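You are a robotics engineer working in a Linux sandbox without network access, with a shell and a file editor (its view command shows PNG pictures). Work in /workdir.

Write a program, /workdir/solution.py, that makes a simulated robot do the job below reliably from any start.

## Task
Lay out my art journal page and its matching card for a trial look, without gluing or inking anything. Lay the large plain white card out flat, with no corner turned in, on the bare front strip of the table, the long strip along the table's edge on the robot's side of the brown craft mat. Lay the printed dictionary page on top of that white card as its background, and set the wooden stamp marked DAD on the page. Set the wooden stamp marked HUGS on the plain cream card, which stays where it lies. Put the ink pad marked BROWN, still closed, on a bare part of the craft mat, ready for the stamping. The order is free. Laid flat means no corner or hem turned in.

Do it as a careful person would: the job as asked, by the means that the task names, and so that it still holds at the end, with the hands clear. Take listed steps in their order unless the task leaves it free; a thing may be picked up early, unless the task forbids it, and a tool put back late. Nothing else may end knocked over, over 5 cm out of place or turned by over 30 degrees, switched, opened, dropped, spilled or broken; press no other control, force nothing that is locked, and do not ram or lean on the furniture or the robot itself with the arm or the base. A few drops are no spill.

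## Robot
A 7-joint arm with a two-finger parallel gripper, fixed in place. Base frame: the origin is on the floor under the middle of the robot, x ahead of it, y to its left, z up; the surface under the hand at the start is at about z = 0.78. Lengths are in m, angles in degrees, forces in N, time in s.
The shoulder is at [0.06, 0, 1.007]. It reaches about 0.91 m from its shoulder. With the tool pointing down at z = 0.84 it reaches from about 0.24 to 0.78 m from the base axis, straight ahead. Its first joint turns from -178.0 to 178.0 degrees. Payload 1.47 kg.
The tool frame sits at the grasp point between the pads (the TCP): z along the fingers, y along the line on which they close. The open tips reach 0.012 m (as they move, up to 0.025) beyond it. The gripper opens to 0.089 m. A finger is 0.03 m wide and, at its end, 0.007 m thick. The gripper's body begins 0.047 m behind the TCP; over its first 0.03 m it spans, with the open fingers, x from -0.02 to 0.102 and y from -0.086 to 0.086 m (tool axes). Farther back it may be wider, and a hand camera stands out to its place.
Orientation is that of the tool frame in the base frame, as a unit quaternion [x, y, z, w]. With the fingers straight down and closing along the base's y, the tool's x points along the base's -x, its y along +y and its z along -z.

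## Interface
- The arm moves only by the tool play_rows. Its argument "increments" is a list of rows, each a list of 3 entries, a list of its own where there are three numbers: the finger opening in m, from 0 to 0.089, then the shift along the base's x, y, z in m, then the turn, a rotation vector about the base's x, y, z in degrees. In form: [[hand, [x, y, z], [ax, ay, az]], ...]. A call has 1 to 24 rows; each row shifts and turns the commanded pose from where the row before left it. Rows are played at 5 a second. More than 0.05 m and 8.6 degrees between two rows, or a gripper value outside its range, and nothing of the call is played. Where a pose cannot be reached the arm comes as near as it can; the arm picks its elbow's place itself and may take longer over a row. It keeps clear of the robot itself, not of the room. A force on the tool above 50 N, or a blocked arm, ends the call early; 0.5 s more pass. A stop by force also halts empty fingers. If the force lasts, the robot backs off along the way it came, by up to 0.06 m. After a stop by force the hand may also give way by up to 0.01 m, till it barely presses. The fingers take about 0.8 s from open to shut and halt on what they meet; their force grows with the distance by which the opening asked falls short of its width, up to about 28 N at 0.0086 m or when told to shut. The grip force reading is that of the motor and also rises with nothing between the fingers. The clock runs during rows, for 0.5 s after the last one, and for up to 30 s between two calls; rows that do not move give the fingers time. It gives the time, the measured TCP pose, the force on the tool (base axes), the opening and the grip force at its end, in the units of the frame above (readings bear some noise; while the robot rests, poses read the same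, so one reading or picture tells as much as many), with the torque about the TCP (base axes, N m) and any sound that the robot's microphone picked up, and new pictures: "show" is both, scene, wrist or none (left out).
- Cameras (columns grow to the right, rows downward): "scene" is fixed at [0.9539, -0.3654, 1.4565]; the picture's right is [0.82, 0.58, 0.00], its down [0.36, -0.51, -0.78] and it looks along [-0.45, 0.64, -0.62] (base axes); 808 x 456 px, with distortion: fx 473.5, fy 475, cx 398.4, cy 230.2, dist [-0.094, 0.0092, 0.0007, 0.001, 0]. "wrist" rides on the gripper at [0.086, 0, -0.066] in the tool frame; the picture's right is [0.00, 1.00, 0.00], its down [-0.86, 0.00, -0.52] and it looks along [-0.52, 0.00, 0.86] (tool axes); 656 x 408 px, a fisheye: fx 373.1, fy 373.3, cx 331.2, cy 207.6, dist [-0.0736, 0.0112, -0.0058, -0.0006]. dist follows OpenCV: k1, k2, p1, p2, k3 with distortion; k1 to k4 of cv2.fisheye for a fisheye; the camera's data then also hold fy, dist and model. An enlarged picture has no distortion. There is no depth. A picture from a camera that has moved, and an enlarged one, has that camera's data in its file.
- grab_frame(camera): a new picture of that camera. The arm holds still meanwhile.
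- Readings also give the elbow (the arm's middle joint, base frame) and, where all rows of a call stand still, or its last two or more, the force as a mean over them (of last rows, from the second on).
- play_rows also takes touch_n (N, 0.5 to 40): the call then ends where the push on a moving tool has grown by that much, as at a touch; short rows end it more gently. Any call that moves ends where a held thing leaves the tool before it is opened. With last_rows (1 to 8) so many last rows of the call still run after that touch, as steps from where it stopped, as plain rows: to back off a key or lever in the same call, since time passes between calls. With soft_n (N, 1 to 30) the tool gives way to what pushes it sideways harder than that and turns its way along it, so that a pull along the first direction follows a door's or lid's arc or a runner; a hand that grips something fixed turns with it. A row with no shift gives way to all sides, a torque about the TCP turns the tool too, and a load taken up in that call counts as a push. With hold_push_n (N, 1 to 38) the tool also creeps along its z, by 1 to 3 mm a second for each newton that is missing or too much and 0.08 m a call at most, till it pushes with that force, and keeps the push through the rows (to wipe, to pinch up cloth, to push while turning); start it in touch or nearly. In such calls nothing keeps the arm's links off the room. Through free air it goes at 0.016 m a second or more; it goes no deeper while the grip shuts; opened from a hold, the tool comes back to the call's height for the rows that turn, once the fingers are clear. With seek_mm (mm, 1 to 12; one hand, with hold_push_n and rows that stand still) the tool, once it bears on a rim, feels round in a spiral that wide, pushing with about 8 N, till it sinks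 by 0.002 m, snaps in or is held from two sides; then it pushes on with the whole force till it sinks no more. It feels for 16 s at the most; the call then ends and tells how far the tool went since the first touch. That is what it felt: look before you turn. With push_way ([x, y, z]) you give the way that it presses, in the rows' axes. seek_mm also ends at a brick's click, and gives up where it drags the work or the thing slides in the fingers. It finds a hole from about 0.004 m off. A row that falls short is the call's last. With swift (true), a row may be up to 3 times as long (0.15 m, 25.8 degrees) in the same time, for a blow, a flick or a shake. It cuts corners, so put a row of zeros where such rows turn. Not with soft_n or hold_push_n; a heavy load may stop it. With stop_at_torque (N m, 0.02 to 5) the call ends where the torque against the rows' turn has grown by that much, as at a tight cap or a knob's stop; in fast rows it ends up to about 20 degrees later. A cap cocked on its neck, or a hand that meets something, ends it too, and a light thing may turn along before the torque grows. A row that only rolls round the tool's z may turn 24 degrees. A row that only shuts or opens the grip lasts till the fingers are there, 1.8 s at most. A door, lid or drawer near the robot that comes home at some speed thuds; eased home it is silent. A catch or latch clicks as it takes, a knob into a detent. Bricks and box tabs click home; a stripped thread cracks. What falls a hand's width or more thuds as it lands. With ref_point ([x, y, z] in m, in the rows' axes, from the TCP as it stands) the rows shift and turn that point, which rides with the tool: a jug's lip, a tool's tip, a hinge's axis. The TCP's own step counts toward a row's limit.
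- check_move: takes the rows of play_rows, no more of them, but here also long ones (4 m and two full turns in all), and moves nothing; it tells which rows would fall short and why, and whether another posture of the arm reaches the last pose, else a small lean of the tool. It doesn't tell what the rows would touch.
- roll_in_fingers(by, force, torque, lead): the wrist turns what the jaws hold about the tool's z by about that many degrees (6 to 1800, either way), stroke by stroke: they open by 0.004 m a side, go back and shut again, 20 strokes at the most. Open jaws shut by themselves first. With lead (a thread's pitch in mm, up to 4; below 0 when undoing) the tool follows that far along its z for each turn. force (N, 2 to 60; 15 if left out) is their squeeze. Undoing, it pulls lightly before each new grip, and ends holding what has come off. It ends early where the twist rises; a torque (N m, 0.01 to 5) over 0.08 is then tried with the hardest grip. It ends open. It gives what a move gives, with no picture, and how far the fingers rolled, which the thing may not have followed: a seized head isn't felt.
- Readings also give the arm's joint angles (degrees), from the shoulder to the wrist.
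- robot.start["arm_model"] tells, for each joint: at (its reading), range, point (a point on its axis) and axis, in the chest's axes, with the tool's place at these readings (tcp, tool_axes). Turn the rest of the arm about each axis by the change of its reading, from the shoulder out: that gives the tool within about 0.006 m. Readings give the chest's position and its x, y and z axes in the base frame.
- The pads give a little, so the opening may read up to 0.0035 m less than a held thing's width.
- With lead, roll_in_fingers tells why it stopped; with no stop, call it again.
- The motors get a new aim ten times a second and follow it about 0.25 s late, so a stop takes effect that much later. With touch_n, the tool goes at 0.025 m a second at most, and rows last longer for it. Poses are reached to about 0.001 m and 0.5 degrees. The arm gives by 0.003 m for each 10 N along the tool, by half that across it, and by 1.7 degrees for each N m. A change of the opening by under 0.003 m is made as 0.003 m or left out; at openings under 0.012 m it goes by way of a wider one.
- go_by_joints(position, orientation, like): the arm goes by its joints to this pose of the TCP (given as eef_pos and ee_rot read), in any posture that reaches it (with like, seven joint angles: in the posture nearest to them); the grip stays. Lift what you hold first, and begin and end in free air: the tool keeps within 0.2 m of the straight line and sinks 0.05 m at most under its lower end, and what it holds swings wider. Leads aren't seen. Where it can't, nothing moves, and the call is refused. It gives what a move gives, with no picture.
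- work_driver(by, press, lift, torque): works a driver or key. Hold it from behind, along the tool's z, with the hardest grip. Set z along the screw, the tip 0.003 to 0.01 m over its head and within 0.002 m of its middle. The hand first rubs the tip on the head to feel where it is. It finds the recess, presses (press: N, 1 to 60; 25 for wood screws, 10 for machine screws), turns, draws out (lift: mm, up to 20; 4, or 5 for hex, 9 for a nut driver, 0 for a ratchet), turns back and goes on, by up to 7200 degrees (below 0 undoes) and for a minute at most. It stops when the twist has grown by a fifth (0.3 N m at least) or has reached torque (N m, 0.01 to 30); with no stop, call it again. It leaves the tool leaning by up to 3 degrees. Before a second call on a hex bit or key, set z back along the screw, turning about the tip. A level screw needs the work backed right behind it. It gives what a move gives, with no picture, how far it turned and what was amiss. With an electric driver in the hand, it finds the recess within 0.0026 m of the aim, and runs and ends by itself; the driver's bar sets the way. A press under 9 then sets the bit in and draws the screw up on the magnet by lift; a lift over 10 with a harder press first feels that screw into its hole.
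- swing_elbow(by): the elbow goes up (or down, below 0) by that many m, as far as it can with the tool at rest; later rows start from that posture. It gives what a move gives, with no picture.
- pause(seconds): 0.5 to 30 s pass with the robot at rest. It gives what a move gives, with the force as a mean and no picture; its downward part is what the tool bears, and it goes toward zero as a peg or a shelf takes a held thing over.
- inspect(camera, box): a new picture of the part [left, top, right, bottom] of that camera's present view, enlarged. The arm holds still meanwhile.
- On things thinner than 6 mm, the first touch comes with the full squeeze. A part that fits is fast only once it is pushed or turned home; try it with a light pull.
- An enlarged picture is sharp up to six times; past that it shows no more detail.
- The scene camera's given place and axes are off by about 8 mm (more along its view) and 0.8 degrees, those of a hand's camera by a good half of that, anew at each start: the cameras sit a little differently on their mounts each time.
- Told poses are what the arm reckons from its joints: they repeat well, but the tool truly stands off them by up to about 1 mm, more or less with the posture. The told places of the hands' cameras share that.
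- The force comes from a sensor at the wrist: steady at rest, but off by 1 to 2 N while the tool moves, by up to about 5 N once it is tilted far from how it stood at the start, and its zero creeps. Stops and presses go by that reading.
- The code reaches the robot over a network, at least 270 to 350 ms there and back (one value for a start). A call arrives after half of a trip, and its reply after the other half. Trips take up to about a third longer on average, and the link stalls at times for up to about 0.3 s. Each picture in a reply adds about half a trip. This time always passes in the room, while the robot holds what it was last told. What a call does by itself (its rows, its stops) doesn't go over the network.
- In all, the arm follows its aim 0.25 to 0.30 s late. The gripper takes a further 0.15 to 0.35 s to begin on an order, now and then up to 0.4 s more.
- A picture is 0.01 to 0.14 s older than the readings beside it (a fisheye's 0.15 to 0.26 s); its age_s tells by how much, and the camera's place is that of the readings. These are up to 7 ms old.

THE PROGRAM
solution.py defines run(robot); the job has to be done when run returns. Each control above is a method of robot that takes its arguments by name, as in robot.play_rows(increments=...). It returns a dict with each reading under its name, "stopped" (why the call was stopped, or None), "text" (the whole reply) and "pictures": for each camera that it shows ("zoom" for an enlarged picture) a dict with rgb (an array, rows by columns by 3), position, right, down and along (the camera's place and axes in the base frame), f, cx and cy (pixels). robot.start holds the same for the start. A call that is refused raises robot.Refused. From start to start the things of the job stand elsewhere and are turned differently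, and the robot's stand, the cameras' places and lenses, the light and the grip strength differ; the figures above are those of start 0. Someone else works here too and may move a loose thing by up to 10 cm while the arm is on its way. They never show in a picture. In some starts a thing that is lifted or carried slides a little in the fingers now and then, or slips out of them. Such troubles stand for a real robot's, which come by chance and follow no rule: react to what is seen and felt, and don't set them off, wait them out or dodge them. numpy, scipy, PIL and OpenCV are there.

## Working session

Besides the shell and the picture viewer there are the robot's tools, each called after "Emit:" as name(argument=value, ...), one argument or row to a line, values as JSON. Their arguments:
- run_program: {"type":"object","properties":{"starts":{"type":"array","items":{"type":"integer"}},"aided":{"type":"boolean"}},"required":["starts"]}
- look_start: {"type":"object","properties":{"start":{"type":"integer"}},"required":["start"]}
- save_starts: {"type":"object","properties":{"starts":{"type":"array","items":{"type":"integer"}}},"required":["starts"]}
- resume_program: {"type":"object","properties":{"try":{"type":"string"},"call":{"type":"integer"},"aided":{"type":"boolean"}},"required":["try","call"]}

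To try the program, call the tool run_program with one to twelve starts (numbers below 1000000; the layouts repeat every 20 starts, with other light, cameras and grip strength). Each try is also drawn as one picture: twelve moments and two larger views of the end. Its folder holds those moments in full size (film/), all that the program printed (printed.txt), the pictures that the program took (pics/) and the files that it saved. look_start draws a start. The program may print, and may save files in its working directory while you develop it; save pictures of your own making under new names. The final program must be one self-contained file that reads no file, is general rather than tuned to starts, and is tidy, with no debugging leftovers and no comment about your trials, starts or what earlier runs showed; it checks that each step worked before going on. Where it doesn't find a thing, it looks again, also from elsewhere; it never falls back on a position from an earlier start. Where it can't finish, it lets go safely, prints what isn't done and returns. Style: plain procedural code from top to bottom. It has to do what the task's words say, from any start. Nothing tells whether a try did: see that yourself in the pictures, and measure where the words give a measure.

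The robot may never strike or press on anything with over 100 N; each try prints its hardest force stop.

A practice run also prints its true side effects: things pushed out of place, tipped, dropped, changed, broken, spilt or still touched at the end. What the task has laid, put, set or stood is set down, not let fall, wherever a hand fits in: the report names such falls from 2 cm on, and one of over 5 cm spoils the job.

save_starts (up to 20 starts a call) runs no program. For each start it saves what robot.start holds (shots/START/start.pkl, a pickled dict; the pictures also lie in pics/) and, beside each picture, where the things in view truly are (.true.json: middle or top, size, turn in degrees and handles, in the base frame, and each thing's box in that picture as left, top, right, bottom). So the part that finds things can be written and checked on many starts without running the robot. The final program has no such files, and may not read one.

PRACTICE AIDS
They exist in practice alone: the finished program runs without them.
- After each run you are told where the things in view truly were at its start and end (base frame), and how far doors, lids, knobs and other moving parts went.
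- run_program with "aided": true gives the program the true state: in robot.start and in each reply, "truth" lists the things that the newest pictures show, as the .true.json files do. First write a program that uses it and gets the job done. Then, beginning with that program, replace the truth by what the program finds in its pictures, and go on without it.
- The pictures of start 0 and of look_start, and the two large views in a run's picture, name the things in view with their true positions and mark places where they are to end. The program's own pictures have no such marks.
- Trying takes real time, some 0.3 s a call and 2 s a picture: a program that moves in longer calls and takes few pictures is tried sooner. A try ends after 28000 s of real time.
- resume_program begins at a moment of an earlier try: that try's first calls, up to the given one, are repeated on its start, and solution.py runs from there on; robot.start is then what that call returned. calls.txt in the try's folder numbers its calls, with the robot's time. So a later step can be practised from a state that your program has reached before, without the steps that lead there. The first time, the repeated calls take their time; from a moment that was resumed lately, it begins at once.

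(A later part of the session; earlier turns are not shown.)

```bash
cd /workdir && cat src/c_find.py
```

```text
# ---------------------------------------------------------------- the sheets

def fine_marks(rgb, step, dark):
    """How much darker (or lighter) than its near surroundings each pixel is; edges and glare give nothing."""
    width = 2 * round(0.004 / step) + 1
    return cv2.morphologyEx(np.log(rgb.mean(axis=-1) + 30), cv2.MORPH_BLACKHAT if dark else cv2.MORPH_TOPHAT,
                            np.ones((width, width), np.uint8))


def find_page(view, area):
    """The dictionary page, by its block of print and its outline; None if it isn't in sight."""
    step = 0.002
    rgb, seen = sample(view, grid(area, step / 2), 0.001)
    marks = cv2.GaussianBlur(fine_marks(rgb, step / 2, dark=True), (0, 0), 1.5) + 0.004
    ink = np.clip(np.log(marks / np.median(marks[seen])) - 0.4, 0, 0.7) / 0.7 * seen
    ink = cv2.resize(ink, grid(area, step).shape[1::-1], interpolation=cv2.INTER_AREA)

    def kernel(angle):
        away = box_stencil(PRINT_SIZE, angle, step, 0.01)
        block, rim, margin = away < 0, (away < 0) & (away > -0.007), (away > 0.001) & (away < 0.006)
        return 0.6 * block / block.sum() + 0.4 * rim / rim.sum() - 0.7 * margin / margin.sum()

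    score, page = best_box(ink, area, step, PAGE_SIZE, np.arange(0, 180, 2.0), kernel)
    if score < 0.3:
        return None
    for reach in (0.006, 0.003):
        points = edge_points(view, page, whiteness, reach, 0.05, 0.001)
        page = fit_box(page, points)
    return page if np.sum(np.abs(gap(page, points)) < 0.002) * 0.005 > PAGE_SIZE[0] else None


def paper_level(view, page):
    """The whiteness of the page's unprinted margins."""
    margin = outline((page[0], page[1], np.array(PAGE_SIZE) - 0.011), 0.004)[0]
    rgb, seen = sample(view, margin[None], 0.001)
    return float(np.median(whiteness(rgb)[seen])) if seen.any() else float(whiteness(rgb).max())


def find_card(view, area, size, covers, level):
    """A plain card that may lie partly under the covers; None if too little of it shows."""
    step = 0.002
    places = grid(area, step)
    rgb, seen = sample(view, places, 0.001, step / 2)
    for cover in covers:
        seen &= gap(cover, places) > 0.004
    white = whiteness(rgb)
    slope = np.array(np.gradient(white))
    steep = np.hypot(*slope) + 1e-6
    slope *= seen * (white > level - 0.35) * np.clip((steep - 0.012) / 0.025, 0, 1) / steep
    outward = -np.gradient(slope[0], axis=0) - np.gradient(slope[1], axis=1)
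    dark = seen * np.clip((level - 0.18 - white) / 0.1, 0, 1)

    def kernel(angle):
        return np.clip(0.5 - box_stencil(size, angle, step, 0.004) / step, 0, 1)

    field = step * (outward - 0.06 * dark)
    score, card = best_box(field, area, step, size, np.arange(0, 180, 2.0), kernel)
    if score < 0.6 * size[0]:
        return None
    for reach in (0.006, 0.003):
        points = edge_points(view, card, whiteness, reach, 0.05, 0.0005)
        for cover in covers:
            points = points[gap(cover, points) > 0.003]
        card = fit_box(card, points)
    return card if len(points) * 0.005 > 0.5 * size[0] else None


# ---------------------------------------------------------------- the stamps and the ink pad

def label_picture(name, step):
    """The print on a thing's top, as it should look."""
    size, _, words = THINGS[name]
    fine = 0.00025
    face = (np.zeros(2), 0.0, np.array(size) - 0.003)
    places = grid(face, fine)
    ink = np.zeros(places.shape[:2], np.float32)
    for text, middle, extent, stroke in words:
        word = np.zeros((200, 800), np.uint8)
        cv2.putText(word, text, (30, 160), cv2.FONT_HERSHEY_DUPLEX, 5, 255, stroke)
        word = cv2.dilate(word, np.ones((1, 9), np.uint8))
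        left, top, wide, high = cv2.boundingRect(word)
        columns, rows = (round(length / fine) for length in extent)
        word = cv2.resize(word[top:top + high, left:left + wide], (columns, rows), interpolation=cv2.INTER_AREA)
        left = round((ink.shape[1] - columns) / 2 + middle[0] / fine)
        top = round((ink.shape[0] - rows) / 2 + middle[1] / fine)
        ink[top:top + rows, left:left + columns] = word[::-1] / 255
    if name != "BROWN":
        ink = ink + (np.abs(gap((np.zeros(2), 0.0, STAMP_FRAME), places)) < 0.0004)
    ink = cv2.GaussianBlur(ink.astype(np.float32), (0, 0), 0.6 * max(step, 0.001) / fine)
    return cv2.resize(ink, grid(face, step).shape[1::-1], interpolation=cv2.INTER_AREA)


def right_colour(view, name, box):
    rgb = sample(view, grid((box[0], box[1], np.array(box[2]) - 0.006), 0.002), THINGS[name][1])[0]
    return np.percentile(brownness(rgb), 75) > 0.05


def evened(marks, step):
    """Marks scaled by the strongest ones near them, so that letters count alike in glare and in shade."""
    width = 2 * round(0.006 / step) + 1
    strongest = cv2.blur(cv2.dilate(marks, np.ones((width, width), np.uint8)), (width, width))
    return marks / (strongest + 0.2)


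def match_label(view, name, middle, reach, step, angles, count=1):
    """The best few (score, box) for a thing's top within reach of a place; a fine step scores the strokes alone."""
    size, height, _ = THINGS[name]
    label = label_picture(name, step)
    side = 2 * reach + np.hypot(*size)
    rgb, seen = sample(view, grid((middle, 0.0, (side, side)), step), height, 0.5 * max(step, 0.001))
    marks = evened(fine_marks(rgb, step, dark=name != "BROWN") * seen, step)
    if step < 0.001:
        marks, label = (picture - cv2.GaussianBlur(picture, (0, 0), 0.004 / step) for picture in (marks, label))
    marks += 0.01 * (np.indices(marks.shape).sum(axis=0) % 2)
    centre = (len(marks) - 1) / 2
    found = []
    for angle in angles:
        turned = cv2.warpAffine(marks, cv2.getRotationMatrix2D((centre, centre), float(angle), 1.0),
                                marks.shape, borderMode=cv2.BORDER_REPLICATE)
        scores = cv2.matchTemplate(turned, label, cv2.TM_CCOEFF_NORMED)
        for _ in range(count):
            _, score, _, spot = cv2.minMaxLoc(scores)
            local = (np.array(spot) + (np.array(label.shape[::-1]) - 1) / 2 - centre) * step
            found.append((score, (from_box((middle, angle), local), float(angle), size)))
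            cv2.circle(scores, spot, int(0.03 / step), -1.0, -1)
    best = []
    for score, box in sorted(found, key=lambda item: -item[0]):
        if len(best) < count and all(np.linalg.norm(box[0] - other[0]) > 0.03 for _, other in best):
            best.append((score, box))
    return best


def sharp_match(view, name, middle, reach):
    _, box = match_label(view, name, middle, reach, 0.0015, np.arange(0, 360, 6))[0]
    return match_label(view, name, box[0], 0.006, 0.0005, box[1] + np.arange(-6, 6.1, 1))[0]


def read_label(view, name, middle, reach):
    """The thing's box if its lettering is read near that place, else None."""
    score, box = sharp_match(view, name, middle, reach)
    if score < (0.42 if name == "BROWN" else 0.52) or not right_colour(view, name, box):
        return None
    alike = [other for other in THINGS if other != name and THINGS[other][0] == box[2]]
    return None if any(sharp_match(view, other, box[0], 0.015)[0] > score for other in alike) else box


def confirm_label(view, name, expected, reach):
    """The thing's box if it lies as expected within reach, else None; glare may hide some of its letters."""
    score, box = sharp_match(view, name, expected[0], 0.02)
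    agrees = np.linalg.norm(box[0] - expected[0]) < reach and abs(wrap(box[1] - expected[1])) < 6
    return box if agrees and score > 0.38 else None


# ---------------------------------------------------------------- everything else on the table

def clutter_picture(view, mat, edge, known):
    """On a grid over the table: 1 where a view shows something else than table, 0 where not, -1 unseen."""
    places = grid(map_area(mat), MAP_STEP)
    rgb, seen = sample(view, places, blur=MAP_STEP / 2)
    depth = into_box(mat, places)[..., 1]
    table = (depth > 0.012 - edge) & (gap(mat, places) > 0.01)
    logs = np.log(rgb + 20)
    tint = logs - logs.mean(axis=-1, keepdims=True)
    strip = seen & table & (depth < -MAT_SIZE[1] / 2)
    plain = np.median(tint[strip if strip.sum() > 200 else seen], axis=0)
    sharp = cv2.morphologyEx(logs.mean(axis=-1), cv2.MORPH_GRADIENT, np.ones((3, 3), np.uint8))
    busy = seen & table & ((np.abs(tint - plain).max(axis=-1) > 0.09) | (sharp > 0.16))
    for name, box in known.items():
        for height in (0.0, THINGS[name][1]):
            busy &= gap(box, through(view, at_height(places, 0.0), height)) > 0.02
    busy = cv2.morphologyEx(busy.astype(np.uint8), cv2.MORPH_CLOSE, np.ones((7, 7), np.uint8))
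    _, blobs, stats, _ = cv2.connectedComponentsWithStats(busy)
    busy[stats[blobs, cv2.CC_STAT_AREA] * MAP_STEP**2 < 0.0006] = 0
    return np.where(seen, busy.astype(np.int8), np.int8(-1))


def map_area(mat):
    return from_box(mat, [0.0, -0.1]), mat[1], (2.0, 1.0)


def through(view, points, height):
    """Where the camera's rays through points cross the level plane at a height."""
    way = points - view["position"]
    share = (TABLE_Z + height - view["position"][2]) / np.minimum(way[..., 2:], -1e-3)
    return view["position"][:2] + way[..., :2] * share


def cluttered(job, points):
    """Which points may lie within something: those that every view that sees them shows as busy."""
    area = map_area(job.mat)
    busy, free = np.zeros(points.shape[:-1], bool), np.zeros(points.shape[:-1], bool)
    for view, picture in job.clutter:
        cell = (into_box(area, through(view, points, 0.0)) + np.array(area[2]) / 2) / MAP_STEP
        cell = np.clip(cell.astype(int), 0, np.array(picture.shape[::-1]) - 1)
        value = picture[cell[..., 1], cell[..., 0]]
        busy |= value == 1
        free |= value == 0
    return busy & ~free
```

```bash
cd /workdir && cat src/d_move.py src/e_carry.py
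```

```text
# ---------------------------------------------------------------- moving the arm
# A pose is (TCP position, yaw, tilt): the camera's side of the hand faces the yaw,
# and the fingers lean toward that side by the tilt.

def tool_turn(yaw, tilt):
    ahead = np.append(heading(yaw), 0.0)
    cos, sin = heading(tilt)
    x, z = ahead * cos + UP * sin, ahead * sin - UP * cos
    return Rotation.from_matrix(np.column_stack([x, np.cross(z, x), z]))


def azimuth(position):
    return bearing(position[:2] - SHOULDER[:2])


def raised(pose, by):
    return pose[0] + by * UP, pose[1], pose[2]


def wrist_place(pose):
    """How far the wrist is from the shoulder, and from the upright axis through the shoulder."""
    z = tool_turn(*pose[1:]).apply(UP)
    arm = pose[0] - 0.247 * z - SHOULDER
    along = arm @ z
    return np.hypot(along, np.linalg.norm(arm - along * z) - 0.076), np.linalg.norm(arm[:2])


def reachable(pose):
    """Whether the wrist is neither too far from the shoulder, nor too near, nor wound up."""
    span, radius = wrist_place(pose)
    return 0.19 < span < LONGEST_SPAN and radius > 0.22 and abs(wrap(pose[1] - azimuth(pose[0]))) < 125


def drawn_in(pose):
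    """The pose, taken toward the shoulder as far as the arm's length asks."""
    for _ in range(4):
        excess = max(0.0, wrist_place(pose)[0] - LONGEST_SPAN)
        pose = pose[0] - excess * np.append(heading(azimuth(pose[0])), 0.0), pose[1], pose[2]
    return pose


def tool_now(job):
    return np.array(job.reading["eef_pos"]), Rotation.from_quat(job.reading["ee_rot"]), job.reading["opening"]


def pose_now(job):
    position, turn, _ = tool_now(job)
    x = turn.apply([1.0, 0.0, 0.0])
    return position, bearing(x), float(np.degrees(np.arcsin(x[2])))


def play(job, rows, **options):
    """Plays rows; gives the reason if they were cut short."""
    for first in range(0, len(rows), 24):
        job.reading = job.robot.play_rows(increments=rows[first:first + 24], **options)
        if job.reading["stopped"]:
            return job.reading["stopped"]
    return None


def rows_through(job, poses):
    rows = []
    position, turn, _ = tool_now(job)
    for pose in map(drawn_in, poses):
        after = tool_turn(*pose[1:])
        rows.append([job.hand, (pose[0] - position).tolist(),
                     (after * turn.inv()).as_rotvec(degrees=True).tolist()])
        position, turn = pose[0], after
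    return rows


def between(start, end, step, arc=False):
    """Evenly spaced poses after start up to end, on a line or on an arc around the shoulder."""
    turns = [wrap(pose[1] - azimuth(pose[0])) for pose in (start, end)]
    radii = [np.linalg.norm(pose[0][:2] - SHOULDER[:2]) for pose in (start, end)]
    swing = wrap(azimuth(end[0]) - azimuth(start[0]))
    spin = swing + turns[1] - turns[0]
    length = np.linalg.norm(end[0] - start[0])
    if arc:
        length = np.linalg.norm([np.radians(swing) * max(radii), radii[1] - radii[0], end[0][2] - start[0][2]])
    count = int(max(1, np.ceil(length / step), np.ceil(np.hypot(spin, end[2] - start[2]) / min(7.0, 250 * step))))
    poses = []
    for share in np.arange(1, count + 1) / count:
        position = start[0] + share * (end[0] - start[0])
        if arc:
            position[:2] = SHOULDER[:2] + np.interp(share, [0, 1], radii) * heading(azimuth(start[0]) + share * swing)
        poses.append((position, start[1] + share * spin, start[2] + share * (end[2] - start[2])))
    return poses


def move(job, pose, step=0.045, **options):
    return play(job, rows_through(job, between(pose_now(job), pose, step)), **options)


def hold_still(job, rows, hand=None, **options):
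    job.hand = job.hand if hand is None else float(hand)
    return play(job, [[job.hand, [0.0, 0.0, 0.0], [0.0, 0.0, 0.0]]] * rows, **options)


def go_by_joints(job, pose):
    """Goes to a high pose in the posture that has the elbow in line with the hand."""
    position, yaw, tilt = pose
    posture = [azimuth(position), 0.0, 0.0, 100.0, 0.0, 60.0, -wrap(yaw - azimuth(position))]
    job.reading = job.robot.go_by_joints(position=position.tolist(), like=posture,
                                         orientation=tool_turn(yaw, tilt).as_quat().tolist())


def right_elbow(job):
    """Brings the elbow back on top if it has swung out, so that the joints keep their room."""
    try:
        if abs(job.reading["joint angles"][2]) > 30:
            job.reading = job.robot.swing_elbow(by=0.3)
        if abs(job.reading["joint angles"][2]) > 30:
            go_by_joints(job, pose_now(job))
    except job.robot.Refused:
        pass


def travel(job, pose, hand=OPEN):
    """Takes the empty hand to a pose: up to a safe height, across, and straight down."""
    job.hand = hand
    start, stop = pose_now(job), None
    if np.linalg.norm(start[0][:2] - pose[0][:2]) > 0.04 or abs(wrap(start[1] - pose[1])) > 15:
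        up, over = (raised(end, max(0.0, TABLE_Z + SAFE_HEIGHT - end[0][2])) for end in (start, pose))
        stop = play(job, rows_through(job, between(start, up, 0.035) + between(up, over, 0.04, arc=True)))
        right_elbow(job)
    stop = stop or move(job, pose, step=0.035)
    if stop or np.linalg.norm(pose_now(job)[0] - pose[0]) > 0.02:
        raise Failed(f"the hand did not get to its place ({stop})")


def rise(job, by):
    move(job, raised(pose_now(job), by), step=0.02)


def feel_down(job, lowest, force):
    """Lowers the hand slowly until it touches; False if it gets to the lowest height first."""
    for _ in range(3):
        position = pose_now(job)[0]
        count = int(np.ceil((position[2] - lowest) / 0.0012))
        if count < 1:
            break
        if play(job, [[job.hand, [0.0, 0.0, -0.0012], [0.0, 0.0, 0.0]]] * count, touch_n=force):
            return True
    return False


# ---------------------------------------------------------------- looking

def snapshot(job):
    return make_view(job.robot.grab_frame(camera="wrist")["pictures"]["wrist"], tool_now(job), job.mount)


def close_up(job, view, xy, radius):
    """An enlarged picture of a place in the hand camera's present view."""
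    point = at_height(xy, 0.02)
    half = radius * view["f"] / np.linalg.norm(point - view["position"])
    limit = np.array(view["rgb"].shape[1::-1])
    middle = np.clip(project(view, point)[0], 10, limit - 10)
    box = np.concatenate([np.maximum(middle - half, 0), np.minimum(middle + half, limit)])
    picture = job.robot.inspect(camera="wrist", box=box.astype(int).tolist())["pictures"]["zoom"]
    return make_view(picture, tool_now(job), job.mount)


def viewing_pose(xy, height, yaw=None):
    """A pose that has the camera about over a place, and that place clear of the fingers; None if out of reach."""
    outward = azimuth(xy)
    options = []
    for facing in ([outward] if yaw is None else [yaw, yaw + wrap(outward - yaw) / 2, outward]):
        options += [(facing, tilt) for tilt in (22, 28, 15, 35, 8, 42, 0, -10)]
    for facing, tilt in options:
        camera = at_height(xy + height * np.tan(np.radians(22 - tilt)) * heading(facing), height)
        pose = (camera - tool_turn(facing, tilt).apply(CAMERA_ON_TOOL), facing, tilt)
        if reachable(pose):
            return pose
    return None


def look_at(job, xy, height, yaw=None):
    pose = viewing_pose(xy, height, yaw)
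    if pose is None:
        raise Failed("a place is out of the camera's reach")
    travel(job, pose)
    return snapshot(job)


def find_workplace(job):
    """Brings the hand over the craft mat, with the camera's side away from the robot."""
    start = job.robot.start["pictures"]
    views = [make_view(start["scene"]), make_view(start["wrist"], tool_now(job))]
    room = (np.array([0.4, 0.0]), 0.0, (1.4, 2.2))
    for spare in (0.0, 45.0, -45.0, 90.0, -90.0):
        score, mat = find_mat(views, room, 0.01)
        aim, yaw = from_box(mat, [0.0, -0.04]), mat[1] + 90
        if score < 0.3 or viewing_pose(aim, SURVEY_HEIGHT, yaw) is None:
            aim, yaw = SHOULDER[:2] + 0.55 * heading(spare), spare
        pose = viewing_pose(aim, SURVEY_HEIGHT, yaw)
        try:
            go_by_joints(job, pose)
        except job.robot.Refused:
            travel(job, pose)
        view = snapshot(job)
        score, job.mat = find_mat([view], (aim, yaw, (0.9, 0.9)), 0.005)
        if score > 0.4:
            return view
        views = [make_view(job.robot.grab_frame(camera="scene")["pictures"]["scene"]), view]
    raise Failed("the craft mat was not found")


def spot_things(job, view, names, middle, reach):
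    """Notes where the named things are, if they show in this view; gives those that do."""
    spotted = []
    for name in names:
        for score, box in match_label(view, name, middle, reach, 0.002, np.arange(0, 360, 8), 3):
            if score > 0.6 and right_colour(view, name, box):
                box = read_label(close_up(job, view, box[0], 0.075), name, box[0], 0.012)
                if box is not None:
                    job.things[name] = box
                    spotted.append(name)
                    break
    return spotted


def survey(job):
    """Looks over the table: calibrates the camera, finds the edge and the things, maps the rest."""
    views = [find_workplace(job)]
    for place, height, turn in SURVEY:
        aim = from_box(job.mat, place)
        views.append(look_at(job, aim, height, job.mat[1] + 90 + turn))
        spot_things(job, views[-1], [name for name in THINGS if name not in job.things], aim, 0.3)
    job.mount, job.mat, fitting = calibrate(views, job.mat)
    if fitting < 200:
        raise Failed("the mat's edges do not fit the pictures")
    views = [make_view(view["picture"], view["tool"], job.mount) for view in views]
    job.edge = find_table_edge(views, job.mat)
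    if job.edge is None:
        raise Failed("the table's front edge was not found")
    job.clutter = [(view, clutter_picture(view, job.mat, job.edge, job.things)) for view in views]


def locate(job, name):
    """Finds a thing anew: where it was last, from several sides, then all over the table."""
    last = job.things.pop(name, None)
    looks = []
    if last is not None:
        looks = [(last[0], height, azimuth(last[0]) + turn) for height, turn in ((0.34, 0), (0.4, 60), (0.4, -60))]
    for across, height in ((-0.3, 0.4), (-0.05, 0.4), (0.2, 0.45)):
        looks += [(from_box(job.mat, [along, across]), height, None) for along in (-0.45, -0.15, 0.15, 0.45)]
    for aim, height, yaw in looks:
        if viewing_pose(aim, height, yaw) and spot_things(job, look_at(job, aim, height, yaw), [name], aim, 0.2):
            return job.things[name]
    raise Failed(f"{name} was not found")


# ---------------------------------------------------------------- lifting and carrying

def grip_pose(name, xy, yaw, tilt, width):
    """The pose in which the shut fingers hold a thing low down by its sides, just clear of the table."""
    clearance = 0.004 if name == "BROWN" else 0.006
    cos, sin = heading(tilt)
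    pads = at_height(xy, clearance + 0.015 * sin + 0.008 * cos)
    return pads - (tip_length(width) - 0.008) * tool_turn(yaw, tilt).apply(UP), yaw, tilt


def crowding(job, name, pose, opening):
    """How much the fingers and the hand would have to do with other things in a pose."""
    def block(*spans):
        points = np.stack(np.meshgrid(*[np.arange(a, b + 1e-6, 0.01) for a, b in spans]), axis=-1).reshape(-1, 3)
        return pose[0] + tool_turn(*pose[1:]).apply(np.vstack([points, points * [1, -1, 1]]))

    fingers = block((-0.02, 0.02), (opening / 2, opening / 2 + 0.02), (-0.02, 0.02))
    hand = block((-0.04, 0.12), (0.005, 0.095), (-0.05, -0.04))
    touched = cluttered(job, fingers).mean() + 2 * cluttered(job, hand).mean()
    for other, box in job.things.items():
        if other != name:
            touched += np.mean(gap(box, fingers[:, :2]) < 0.002)
    return float(touched)


def plan_grip(job, name, target):
    """The pose to take a thing in, the pose to set it down in, and its width between the fingers."""
    box = job.things[name]
    best = (np.inf, None)
    for quarter in range(4):
        width = box[2][1 - quarter % 2]
        if width > OPEN - 0.015:
            continue
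        for tilt in (0, 10, 18, 25, 31, 37, 43):
            take = grip_pose(name, box[0], box[1] + 90 * quarter, tilt, width)
            if not (reachable(take) and reachable(raised(take, HOVER))):
                continue
            wound = wrap(take[1] - azimuth(take[0]))
            cost = 20 * crowding(job, name, take, OPEN) + 0.02 * tilt + 0.4 * (quarter % 2) + 0.003 * abs(wound)
            for turn in range(-90, 91, 15):
                leave = grip_pose(name, target, azimuth(target) + turn, tilt, width)
                total = cost + 0.003 * abs(turn - wound)
                if total < best[0] and reachable(leave) and reachable(raised(leave, HOVER)):
                    total += 20 * crowding(job, name, leave, width + 0.02)
                    best = min(best, (total, (take, leave, width)), key=lambda item: item[0])
    if best[1] is None:
        raise Failed(f"{name} is out of reach")
    return best[1]


def plan_way(job, name, start, end):
    """Poses to carry a thing along, over bare table if it can be, in case it slips."""
    radius = np.hypot(*THINGS[name][0]) / 2 + 0.015
    around = grid((np.zeros(2), 0.0, (2 * radius, 2 * radius)), 0.008).reshape(-1, 2)
    around = around[np.linalg.norm(around, axis=1) < radius]
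    sideways = np.append(heading(bearing(end[0] - start[0]) + 90), 0.0)
    turns = [wrap(pose[1] - azimuth(pose[0])) for pose in (start, end)]
    best = (np.inf, None)
    for aside in (0.0, -0.05, 0.05, -0.1, 0.1, -0.15, 0.15, -0.2, 0.2):
        for shares in ([0.5], [0.3], [0.7], [0.1, 0.9], [0.1, 0.5], [0.5, 0.9]):
            stops = [start]
            for share in shares:
                position = start[0] + share * (end[0] - start[0]) + aside * sideways
                stops.append((position, azimuth(position) + np.interp(share, [0, 1], turns), start[2]))
            poses = [raised(pose, LIFT) for a, b in zip(stops, stops[1:] + [end]) for pose in between(a, b, 0.02)]
            places = np.array([pose[0][:2] for pose in poses])
            below = places[:, None] + around
            over = cluttered(job, at_height(below, 0.005))
            for other, box in job.things.items():
                if other != name:
                    over |= gap(box, below) < 0
            brink = into_box(job.mat, places)[:, 1] < 0.05 - job.edge
            cost = len(poses) + 4 * over.any(axis=1).sum() + 100 * over.mean(axis=1).sum() + 3 * brink.sum()
            if cost < best[0]:
                cost += 100 * sum(not reachable(pose) for pose in poses)
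                cost += 100 * sum(crowding(job, name, raised(pose, -0.02), 0.04) for pose in poses[::3])
                best = min(best, (cost, poses), key=lambda item: item[0])
    return best[1]


def holding(job, width):
    return -0.006 < job.reading["opening"] - width < 0.006


def take_hold(job, name, target):
    """Grips a thing, looking twice on the way down; gives the pose to leave it in and its width, or None."""
    take, leave, width = plan_grip(job, name, target)
    travel(job, raised(take, HOVER))
    for reach in (0.012, 0.004):
        box = confirm_label(snapshot(job), name, job.things[name], reach)
        if box is None:
            return None
        take = grip_pose(name, box[0], take[1] + wrap(box[1] - job.things[name][1]), take[2], width)
        job.things[name] = box
        move(job, raised(take, 0.04), step=0.008)
    if not move(job, take, step=0.004, touch_n=7.0):
        hold_still(job, 2, hand=width - 0.012)
        hold_still(job, 2)
        if holding(job, width):
            job.held = name
            return leave, width
        hold_still(job, 2, hand=OPEN)
    rise(job, HOVER)
    return None


def set_down(job):
    """Lowers what is held until it stands, wherever it sits in the fingers, lets go and lifts the hand clear."""
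    position, yaw, tilt = pose_now(job)
    width = job.reading["opening"]
    standing = grip_pose(job.held, position[:2], yaw, tilt, width)[0][2]
    near = (np.append(position[:2], standing + 0.02), yaw, tilt)
    if position[2] < near[0][2] + 0.002 or not move(job, near, step=0.003, touch_n=4.0):
        feel_down(job, standing - 0.004, 2.5)
    hold_still(job, 2, hand=min(OPEN, width + 0.012))
    hold_still(job, 2, hand=min(OPEN, width + 0.03))
    job.held = None
    rise(job, HOVER)


def carry(job, name, target, is_done):
    """Takes a thing to a target, and takes it again until a picture shows it where it should be."""
    if name not in job.things:
        locate(job, name)
    for _ in range(10):
        if is_done(job.things[name]):
            return
        held = take_hold(job, name, target)
        if held is None:
            locate(job, name)
            continue
        leave, width = held
        start, box = pose_now(job), job.things[name]
        play(job, rows_through(job, between(start, raised(start, LIFT), 0.008) + plan_way(job, name, start, leave)))
        position, yaw, _ = pose_now(job)
        job.things[name] = carried(box, start[0][:2], (position - start[0])[:2], yaw - start[1])
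        if holding(job, width):
            set_down(job)
        else:
            job.held = None
            rise(job, HOVER)
        hold_still(job, 2, hand=OPEN)
        job.things[name] = confirm_label(snapshot(job), name, job.things[name], 0.012) or locate(job, name)
    if not is_done(job.things[name]):
        raise Failed(f"{name} could not be set in its place")


def roomy_spots(job, name, area, room):
    """Places in an area, in easy reach, with so much room around them."""
    places = grid(area, 0.02).reshape(-1, 2)
    places = places[[reachable((at_height(xy, 0.03), azimuth(xy), 10.0)) for xy in places]]
    around = grid((np.zeros(2), 0.0, (2 * room, 2 * room)), 0.01).reshape(-1, 2)
    good = ~cluttered(job, at_height(places[:, None] + around, 0.005)).any(axis=1)
    for other, box in job.things.items():
        if other != name:
            good &= gap(box, places) > room
    return places[good]


def clear_lane(job, lane):
    """Sets aside whichever of the stamps and the pad lies in the lane that the sheets need."""
    def is_clear(box):
        return gap(lane, outline(box, 0.005)[0]).min() > 0.012

    for name in list(job.things):
        if not is_clear(job.things[name]):
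            radius = np.hypot(*THINGS[name][0]) / 2
            depth = job.edge - MAT_SIZE[1] / 2
            strip = (from_box(job.mat, [0.0, depth / 2 - job.edge]), job.mat[1], (1.1, depth - 0.12))
            places = roomy_spots(job, name, strip, radius + 0.04)
            places = places[gap(lane, places) > radius + 0.04]
            if not len(places):
                raise Failed(f"there is no room to set {name} aside")
            nearest = np.argmin(np.linalg.norm(places - job.things[name][0], axis=1))
            carry(job, name, places[nearest], is_clear)
```

```bash
cd /workdir && cat src/f_sheets.py
```

```text
# ---------------------------------------------------------------- sliding the sheets
# Paper holds on paper better than on the table: a press where two sheets lie on each
# other slides both, and a press where the page hangs over the card slides the page alone.

def pressing_poses(way, height, opening):
    """Poses in which the fingertips' lowest corners meet a surface on both sides of each (place, yaw)."""
    for tilt in (12, 17, 22, 28, 6, 0):
        poses = [(at_height(xy, height) - tool_turn(yaw, tilt).apply([-0.015, 0.0, tip_length(opening)]), yaw, tilt)
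                 for xy, yaw in way]
        if all(reachable(pose) for pose in poses):
            return poses
    raise Failed("a place to press is out of reach")


def sheets_unmoved(job, view):
    """Whether the edges of the page and the card that are in sight lie where they were found."""
    for sheet, other in ((job.page, job.card), (job.card, job.page)):
        points, normals = outline(sheet, 0.005)
        seen = sample(view, points[:, None] + [[-0.008], [0.008]] * normals[:, None])[1].all(axis=1)
        expected = np.sum(seen & (gap(other, points) > 0.01))
        found = edge_points(view, sheet, whiteness, 0.006, 0.05)
        if expected > 15 and np.sum((gap(other, found) > 0.006) & (np.abs(gap(sheet, found)) < 0.005)) < 0.6 * expected:
            return False
    return True


def slide(job, way, opening, force):
    """Presses the fingertips down at the first (place, yaw) of a way and slides them along it.

    Gives False, and presses nothing, if the sheets have been moved since they were found.
    """
    poses = pressing_poses(way, 0.001, opening)
    travel(job, raised(poses[0], HOVER), hand=opening)
    move(job, raised(poses[0], 0.04), step=0.008)
    if not sheets_unmoved(job, snapshot(job)):
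        return False
    move(job, raised(poses[0], 0.006), step=0.012)
    push = dict(hold_push_n=force, push_way=[0.0, 0.0, -1.0])
    feel_down(job, poses[0][0][2] - 0.004, 1.5)
    hold_still(job, 4, **push)
    rows = []
    for start, end in zip(poses, poses[1:]):
        steps = [start] + between(start, end, 0.008)
        rows += [[job.hand, (b[0] - a[0]).tolist(), [0.0, 0.0, wrap(b[1] - a[1])]] for a, b in zip(steps, steps[1:])]
    stop = play(job, rows, **push)
    move(job, raised(pose_now(job), 0.04), step=0.008)
    if stop:
        raise Failed(f"a slide was cut short ({stop})")
    return True


def look_at_sheets(job):
    """Finds the page and the white card; a card that doesn't show lies under the page."""
    aim = job.mat[0] if job.page is None else (job.page[0] + job.card[0]) / 2
    for height, turn in ((0.37, 0), (0.42, 35), (0.42, -35)):
        view = look_at(job, aim, height, job.mat[1] + 90 + turn)
        page = find_page(view, (aim, job.mat[1], (0.56, 0.48)))
        if page is None:
            continue
        level = paper_level(view, page)
        area = (page[0], job.mat[1], (0.56, 0.48))
        others = [] if job.cream is None else [job.cream]
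        card = find_card(view, area, CARD_SIZE, [page] + others, level)
        if card is None and job.page is not None and uncovered(job.card, job.page) < 0.02:
            card = carried(job.card, job.page[0], page[0] - job.page[0], wrap(page[1] - job.page[1], 180))
            if uncovered(card, page) > 0.003:
                card = (page[0], page[1], CARD_SIZE)
        if card is not None and job.cream is None:
            job.cream = find_card(view, area, CREAM_SIZE, [page, card], level)
        if card is not None and job.cream is not None:
            job.page, job.card = page, card
            return view
        aim = page[0]
    raise Failed("the page and the cards were not all found")


def uncovered(card, page):
    """How far the card sticks out from under the page."""
    return float(gap(page, corners(card)).max())


def strip_depth(job):
    """The middle of the front strip, across the mat's frame."""
    return -(job.edge + MAT_SIZE[1] / 2) / 2


def on_strip(job):
    across = into_box(job.mat, corners(job.card))[:, 1]
    return across.min() > 0.04 - job.edge and across.max() < -MAT_SIZE[1] / 2 - 0.05


def lane_for_sheets(job):
    """The part of the table that the sheets and the fingers still have to pass over."""
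    swept = (job.goal, job.mat[1], (np.hypot(*PAGE_SIZE),) * 2)
    local = into_box(job.mat, np.vstack([corners(job.page), corners(job.card), corners(swept)]))
    low, high = local.min(axis=0) - 0.01, local.max(axis=0) + 0.01
    return from_box(job.mat, (low + high) / 2), job.mat[1], high - low


def slide_pair_forward(job):
    """Pins both sheets where they overlap, off the cream card, and slides them to the strip."""
    places = grid(job.page, 0.003).reshape(-1, 2)
    room = np.min([-gap(job.page, places), -gap(job.card, places), gap(job.cream, places) - 0.005], axis=0)
    if room.max() < 0.006:
        raise Failed("the page does not overlap the white card")
    off_middle = np.linalg.norm(places - (job.page[0] + job.card[0]) / 2, axis=1)
    pin = places[np.argmax(np.minimum(room, 0.025) - 0.1 * off_middle)]
    front = into_box(job.mat, np.vstack([corners(job.page), corners(job.card)]))[:, 1].min()
    shift = (0.06 - job.edge - front) * box_axes(job.mat)[1]
    yaw = job.mat[1] + 90
    if slide(job, [(pin, yaw), (pin + shift, yaw)], 0.004, 4.0):
        job.page, job.card = (carried(box, pin, shift, 0.0) for box in (job.page, job.card))


def slide_page_over_card(job):
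    """Presses the page's overhanging edge, squares the page with the card and pushes it home."""
    page, card = job.page, job.card
    turn = wrap(card[1] - page[1], 180)
    sides = [(heading(page[1] + angle), size / 2) for angle, size in
             ((90, PAGE_SIZE[1]), (-90, PAGE_SIZE[1]), (0, PAGE_SIZE[0]), (180, PAGE_SIZE[0]))]
    outward, half = max(sides, key=lambda side: gap(card, page[0] + side[0] * side[1]))
    pin = page[0] + outward * (half - 0.0075)
    yaw = bearing(-outward)
    if abs(wrap(yaw - azimuth(pin))) > 120:
        yaw += 180
    outward = heading(bearing(outward) + turn)
    home = card[0] + outward * (half - 0.003)
    way = [(pin, yaw), (home + outward * max(0.4 * (pin - home) @ outward, 0.004), yaw + turn), (home, yaw + turn)]
    if slide(job, way, 0.06, 3.0):
        job.page = carried(page, pin, home - pin, turn)


def slide_stack_to_strip(job):
    """Turns page and card together so that they lie along the middle of the strip."""
    pin = job.card[0]
    turn = wrap(job.mat[1] - job.card[1], 180)
    yaw = azimuth(pin) - turn / 2
    if slide(job, [(pin, yaw), (job.goal, yaw), (job.goal, yaw + turn)], 0.07, 5.0):
        job.page, job.card = (carried(box, pin, job.goal - pin, turn) for box in (job.page, job.card))


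def lay_sheets(job):
    """Works on the sheets, looking after each slide, until the page covers the card on the strip."""
    pushes = 0
    for _ in range(10):
        view = look_at_sheets(job)
        covered = uncovered(job.card, job.page) < (0.013 if pushes < 2 else 0.02)
        if covered and on_strip(job):
            return
        if job.goal is None:
            job.goal = from_box(job.mat, [into_box(job.mat, (job.page[0] + job.card[0]) / 2)[0], strip_depth(job)])
        if np.linalg.norm(job.card[0] - job.goal) > 0.15:
            view = look_at(job, job.goal, 0.42, job.mat[1] + 90)
        spot_things(job, view, THINGS, job.goal, 0.22)
        before = dict(job.things)
        clear_lane(job, lane_for_sheets(job))
        if any(job.things.get(name) is not box for name, box in before.items()):
            continue
        if gap(job.cream, outline(job.page, 0.01)[0]).min() < 0.01 or gap(job.mat, job.card[0]) < 0:
            slide_pair_forward(job)
        elif not covered:
            slide_page_over_card(job)
            pushes += 1
        else:
            slide_stack_to_strip(job)
    raise Failed("the sheets did not end up in their place")


# ---------------------------------------------------------------- the job

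def within(box, outer, margin):
    return gap(outer, corners(box)).max() < -margin


def look_at_cream_card(job):
    """Finds the cream card, now that the page is off it."""
    aim = job.mat[0] if job.cream is None else job.cream[0]
    for height, turn in ((0.34, 0), (0.4, 30), (0.4, -30)):
        view = look_at(job, aim, height, job.mat[1] + 90 + turn)
        rgb, seen = sample(view, grid((aim, job.mat[1], (0.3, 0.3)), 0.004))
        level = float(np.percentile(whiteness(rgb)[seen], 95))
        cream = find_card(view, (aim, job.mat[1], (0.44, 0.44)), CREAM_SIZE, [job.page, job.card], level)
        if cream is not None:
            job.cream = cream
            return view
    raise Failed("the cream card was not found")


def pad_is_placed(job, box):
    edge = outline(box, 0.005)[0]
    return within(box, job.mat, 0.035) and all(gap(sheet, edge).min() > 0.015
                                               for sheet in (job.cream, job.page, job.card))


def feel_lid(job):
    """Touches the pad's lid from above, which settles it if the grip has raised it, and checks its height."""
    middle = job.things["BROWN"][0]
    shut, = pressing_poses([(middle, azimuth(middle))], THINGS["BROWN"][1], 0.004)
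    travel(job, raised(shut, 0.04), hand=0.004)
    move(job, raised(shut, 0.008), step=0.008)
    touched = feel_down(job, shut[0][2] - 0.004, 2.0)
    height = pose_now(job)[0][2] - shut[0][2]
    rise(job, 0.04)
    if not touched or height > 0.004:
        locate(job, "BROWN")
        raise Failed("the ink pad's lid was not felt where a shut lid would be")


def place_pad(job):
    places = roomy_spots(job, "BROWN", (job.mat[0], job.mat[1], np.array(MAT_SIZE) - 0.22), 0.08)
    if not len(places):
        raise Failed("there is no bare part of the mat in reach")
    room = np.min([gap(sheet, places) for sheet in (job.cream, job.page, job.card)], axis=0)
    nearness = np.linalg.norm(places - SHOULDER[:2], axis=1)
    target = places[np.argmax(np.minimum(room, 0.12) - 0.1 * nearness)]
    carry(job, "BROWN", target, lambda box: pad_is_placed(job, box))
    feel_lid(job)


def place_hugs(job):
    look_at_cream_card(job)
    carry(job, "HUGS", job.cream[0], lambda box: within(box, job.cream, 0.008))


def place_dad(job):
    carry(job, "DAD", (job.page[0] + job.card[0]) / 2, lambda box: within(box, job.page, 0.02))


def steps_left(job):
    """Looks at the whole layout anew and gives the steps whose results don't hold."""
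    left = []
    view = look_at_cream_card(job)
    seen = spot_things(job, view, ["HUGS", "BROWN"], job.mat[0], 0.25)
    seen += spot_things(job, look_at_sheets(job), ["DAD"], job.page[0], 0.15)
    for name in THINGS:
        if name not in seen:
            locate(job, name)
    if not (on_strip(job) and uncovered(job.card, job.page) < 0.02):
        return list(STEPS)
    if not pad_is_placed(job, job.things["BROWN"]):
        left.append(place_pad)
    if not within(job.things["HUGS"], job.cream, 0.004):
        left.append(place_hugs)
    if not within(job.things["DAD"], job.page, 0.015):
        left.append(place_dad)
    return left


STEPS = {
    lay_sheets: "the white card laid on the front strip with the dictionary page on it",
    place_pad: "the BROWN ink pad put on a bare part of the mat",
    place_hugs: "the HUGS stamp set on the cream card",
    place_dad: "the DAD stamp set on the page",
}


def let_go(job):
    """Sets down whatever is held and lifts the hand clear of the table."""
    try:
        if job.held is not None:
            set_down(job)
        height = pose_now(job)[0][2] - TABLE_Z
        if height < SAFE_HEIGHT:
            rise(job, SAFE_HEIGHT - height)
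    except job.robot.Refused as reason:
        print(f"The hand could not be lifted clear: {reason}")


def attempt(job, step):
    """Does a step; gives (True, its result), or lets go and gives (False, None)."""
    try:
        return True, step(job)
    except (Failed, job.robot.Refused) as reason:
        print(f"Trouble: {reason}")
        let_go(job)
        return False, None


def run(robot):
    job = SimpleNamespace(robot=robot, reading=robot.start, hand=OPEN, held=None, mount=np.zeros(6),
                          mat=None, edge=None, clutter=[], things={}, page=None, card=None, cream=None, goal=None)
    left = list(STEPS)
    if attempt(job, survey)[0] or attempt(job, survey)[0]:
        for _ in range(4):
            for step in list(left):
                if (step is lay_sheets or lay_sheets not in left) and attempt(job, step)[0]:
                    left.remove(step)
            if not left:
                checked, undone = attempt(job, steps_left)
                left = undone if checked else list(STEPS)
            if not left:
                break
    let_go(job)
    for step in left:
        print(f"Not done: {STEPS[step]}.")
    if not left:
        print("The trial layout is done.")
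```

```bash
cd /workdir && cat dev/z7.py && echo ------- && cat dev/z4.py && echo ------ && cat dev/zooms.py && echo ----- && cat dev/trace.py && cat dev/ed.py && cat dev/odd.sh && ls runs | head -80
```

```text
exec(open('/workdir/dev/zooms.py').read())
import re
from multiprocessing import Pool
cv2.setNumThreads(1)
def one(d):
    D,V=loadrun(d); mat=D['mat']; T={}; out=[]
    for l in open(f'runs/{d}/trace.txt'):
        m=re.match(r'\s*\S+ read_label view (\w+) .*-> B\((\S+) (\S+) a(\S+)\)',l)
        if m and m[1] not in T: T[m[1]]=from_box(mat,[float(m[2]),float(m[3])])
    S=[(k,x) for k,x in enumerate(D['views']) if x['kind']=='snapshot'][1:7]
    for (k,x),(place,_,_) in zip(S,SURVEY):
        v=make_view(x['pic'],V[k]['tool']); aim=from_box(mat,place)
        for n in T:
            if np.abs(T[n]-aim).max()>0.3: continue
            seen=sample(v,grid((T[n],0.,(0.06,0.06)),0.005),0.02)[1].mean()
            if seen<0.5: continue
            C=match_label(v,n,aim,0.3,0.002,np.arange(0,360,8),3)
            hit=[(i,round(s,2),round(float(np.linalg.norm(b[0]-T[n])),3),bool(right_colour(v,n,b))) for i,(s,b) in enumerate(C) if np.linalg.norm(b[0]-T[n])<0.04]
            oth=[round(s,2) for s,b in C if np.linalg.norm(b[0]-T[n])>=0.04 and right_colour(v,n,b)]
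            out.append((n,hit[0] if hit else None,oth,round(float(seen),2),round(float(np.linalg.norm(T[n]-aim)),2),f'{d}:{k}'))
    return out
if __name__=='__main__':
    ds=[p.split('/')[1] for p in sorted(glob.glob('runs/009*/views.pkl')+glob.glob('runs/01[0-9]*/views.pkl'))]
    with Pool(2) as p: Q=sum(p.map(one,ds),[])
    for n in THINGS:
        P=[q for q in Q if q[0]==n]; H=[q for q in P if q[1]]
        print(n,len(P),'hit',len(H),'score pct',np.percentile([q[1][1] for q in H],[0,5,20,50,90]).round(2),'others',np.percentile(sum([q[2] for q in P],[]),[50,75,90,100]).round(2),'rank>0',sum(q[1][0]>0 for q in H),'wrong colour',sum(not q[1][3] for q in H))
        print('   missed',[q[3:] for q in P if not q[1]][:8]); print('   low',[(q[1],)+q[3:] for q in sorted(H,key=lambda q:q[1][1])[:4]])
-------
exec(open('/workdir/dev/zooms.py').read())
from multiprocessing import Pool
cv2.setNumThreads(1)
R=pickle.load(open('dev/z1.pkl','rb'))
def truth(f,o):
    if o['HUGS'][0]>0.72 and o['HUGS'][0]>o['DAD'][0]: return 'HUGS'
    if o['DAD'][0]>0.66 and o['DAD'][0]>o['HUGS'][0]: return 'DAD'
    if o['BROWN'][0]>0.603 or tag(f) in('013/313/143','013/313/144','013/313/347','010/115/020'): return 'BROWN'
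    return None
def one(a):
    global BAND,FLOOR,FRAME
    f,t,BAND,FLOOR,FRAME=a
    v=picview(f); x=aim_of(v)
    return f,t,{n:sharp_match(v,n,x,0.035) for n in THINGS}
if __name__=='__main__':
    rng=np.random.default_rng(0); S=[]
    for f,o in R:
        t=truth(f,o)
        hard=(o[t][0]<{'BROWN':0.725,'HUGS':0.83,'DAD':0.79}[t]) if t else max(o['BROWN'][0]-0.05,o['HUGS'][0],o['DAD'][0])>0.5
        if hard or '/011_start2/' in f or rng.random()<float(sys.argv[1]): S.append((f,t))
    print(len(S))
    for band,floor,frame in eval(sys.argv[2]):
        with Pool(2) as p: Q=p.map(one,[(f,t,band,floor,frame) for f,t in S])
        pickle.dump(Q,open('dev/z4.pkl','wb'))
        print(band,floor,frame)
        for n in THINGS:
            pos=sorted((round(o[n][0],2),tag(f)) for f,t,o in Q if t==n); neg=sorted(((round(o[n][0],2),str(t),tag(f)) for f,t,o in Q if t!=n),reverse=True)
            print(' ',n,'pos',pos[:3],'med',pos[len(pos)//2][0],'| neg',neg[:2],[x for x in neg if x[1]=='None'][:2])
------
# all enlarged pictures of all runs, as views (no finger mask, told camera)
import sys,json,glob,pickle,os
exec(open('/workdir/dev/vw.py').read().split("if __name__")[0])
def picview(f):
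    p=json.load(open(f[:-4]+'.json')); p['rgb']=cv2.imread(f)[...,::-1].copy(); return make_view(p)
def aim_of(v,h=0.02):
    H,W=v['rgb'].shape[:2]
    ray=np.array([(W/2-v['cx'])/v['f'],(H/2-v['cy'])/v.get('fy',v['f']),1.0])@v['axes']
    return (v['position']+ray*(TABLE_Z+h-v['position'][2])/ray[2])[:2]
def zoomfiles(runs=('006','007','009','010','011','012','013')):
    return [f for r in runs for f in sorted(glob.glob(f'/workdir/runs/{r}_start*/pics/*_zoom.png'))]
def tiles(items,name,cols=8,w=200):
    ims=[]
    for f,txt in items:
        i=cv2.imread(f) if isinstance(f,str) else f[...,::-1]; s=w/max(i.shape[:2]); i=cv2.resize(i,None,fx=s,fy=s,interpolation=cv2.INTER_AREA)
        o=np.zeros((w,w,3),np.uint8); o[:i.shape[0],:i.shape[1]]=i[:w,:w]; cv2.putText(o,txt,(2,14),0,0.42,(0,255,255),1); ims.append(o)
    while len(ims)%cols: ims.append(np.zeros_like(ims[0]))
    cv2.imwrite(f'/workdir/v/{name}.png',np.vstack([np.hstack(ims[i:i+cols]) for i in range(0,len(ims),cols)]))
def tag(f): return f.split('/')[-3].replace('_start','/')+'/'+f.split('/')[-1][:3]
-----


# ======== development trace (not part of the final program)
import pickle as _pk, time as _tm, traceback as _tb
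_LOG = open('trace.txt', 'w'); _J = []; _VIEWS = []
def _f(x):
    try: return _g(x)
    except Exception as e: return '?'
def _g(x):
    j = _J[0] if _J else None
    if isinstance(x, SimpleNamespace) or callable(x): return ''
    if isinstance(x, dict): return 'view'
    if isinstance(x, tuple) and len(x) == 3 and isinstance(x[0], np.ndarray) and x[0].shape in ((2,), (3,)) and np.isscalar(x[1]) and j is not None and j.mat is not None:
        uv = into_box(j.mat, x[0][:2])
        if len(x[0]) == 2: return 'B(%.4f %.4f a%.1f)' % (*uv, wrap(x[1]-j.mat[1]))
        return 'P(%.4f %.4f h%.4f y%.0f t%.0f)' % (*uv, x[0][2]-TABLE_Z, wrap(x[1]-j.mat[1]-90), x[2])
    if isinstance(x, np.ndarray) and x.shape == (2,) and j is not None and j.mat is not None: return '(%.4f %.4f)' % tuple(into_box(j.mat, x))
    if isinstance(x, np.ndarray): return str(np.round(x, 4).tolist()) if x.size < 10 else 'arr'
    if isinstance(x, (list, tuple)): return '[' + ' '.join(_f(k) for k in x) + ']' if len(x) < 7 else 'list%d' % len(x)
    if isinstance(x, float): return '%.4g' % x
    return str(x)[:110]
def _log(*a):
    print('%6.1f' % (_J[0].reading['time'] if _J else 0), *a, file=_LOG, flush=True)
def _wrap(name):
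    fn = globals()[name]
    def w(*a, **k):
        if a and isinstance(a[0], SimpleNamespace) and not _J: _J.append(a[0])
        q0 = a[0].reading['joint angles'] if name in ('right_elbow', 'go_by_joints') else None
        r = fn(*a, **k)
        if name == 'play':
            d = a[0].reading
            if r or k: _log('    play', len(a[1]), {x: y for x, y in k.items() if x != 'push_way'}, _f(pose_now(a[0])), 'F', d['ft_force'], 'T', d['torque'], 'o', d['opening'], (r or '')[:100])
        elif name in ('snapshot', 'close_up'):
            _VIEWS.append(dict(pic=r['picture'], tool=(r['tool'][0], r['tool'][1].as_quat(), r['tool'][2]), mount=a[0].mount, time=a[0].reading['time'], kind=name))
            _log('   ', name, len(_VIEWS)-1, _f(pose_now(a[0])), 'q', a[0].reading['joint angles'])
        elif q0:
            if abs(q0[2]) > 30: _log('   ', name, np.round(q0).astype(int), np.round(a[0].reading['joint angles']).astype(int))
        elif name == 'look_at_sheets':
            _log(name, 'page', _f(a[0].page), 'card', _f(a[0].card), 'cream', _f(a[0].cream), 'unc %.4f' % uncovered(a[0].card, a[0].page))
        else: _log(name, *[_f(x) for x in a], '->', _f(r), ('o %.4f' % a[0].reading['opening']) if name == 'take_hold' else '')
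        return r
    globals()[name] = w
for _n in 'find_workplace go_by_joints right_elbow play snapshot close_up calibrate find_table_edge read_label confirm_label sheets_unmoved feel_lid locate plan_grip plan_way take_hold set_down carry slide look_at_sheets find_page find_card lane_for_sheets'.split(): _wrap(_n)
_run = run
def run(robot):
    try: _run(robot)
    finally:
        j = _J[0]
        _pk.dump(dict(views=_VIEWS, mat=j.mat, mount=j.mount, things=j.things, page=j.page, card=j.card, cream=j.cream), open('views.pkl', 'wb'))
def sub(f,a,b):
    s=open(f).read(); assert s.count(a)>=1,(f,a); open(f,'w').write(s.replace(a,b))
def rep(f,start,end,new):
    s=open(f).read(); i=s.index(start); j=s.index(end,i); open(f,'w').write(s[:i]+new+s[j:])
#!/bin/bash
for d in /workdir/runs/$1_start*; do echo "== $(basename $d)"; grep -E "left the tool|take_hold.*-> None|confirm_label.*-> None|sheets_unmoved.*False|find_page.*None|locate|look_at_sheets|stopped" $d/trace.txt | grep -v -E "touch_n': (1.5|2.5|2.0)" | sed -e 's/stopped in row/row/; s/: the force on the tool changed.*/ touch/; s/ cream B([^)]*)//; s/F \[.*\] o/o/' | cut -c1-${2:-130}; done
002_start4
003_start1
004_start0
004_start1
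004_start10
004_start2
004_start3
004_start7
005_start0
005_start16
006_start0
006_start16
007_start0
007_start16
007_start3
008_start0
008_start11
008_start5
008_start6
008_start8
008_start9
009_start0
009_start1
009_start12
009_start5
009_start6
009_start8
010_start102
010_start104
010_start107
010_start109
010_start110
010_start111
010_start113
010_start114
010_start115
010_start117
010_start118
010_start119
011_start14
011_start2
012_start200
012_start201
012_start202
012_start203
012_start205
012_start206
012_start208
012_start212
012_start216
012_start217
012_start220
012_start221
013_start303
013_start304
013_start305
013_start307
013_start308
013_start309
013_start310
013_start311
013_start313
013_start314
013_start318
013_start319
```

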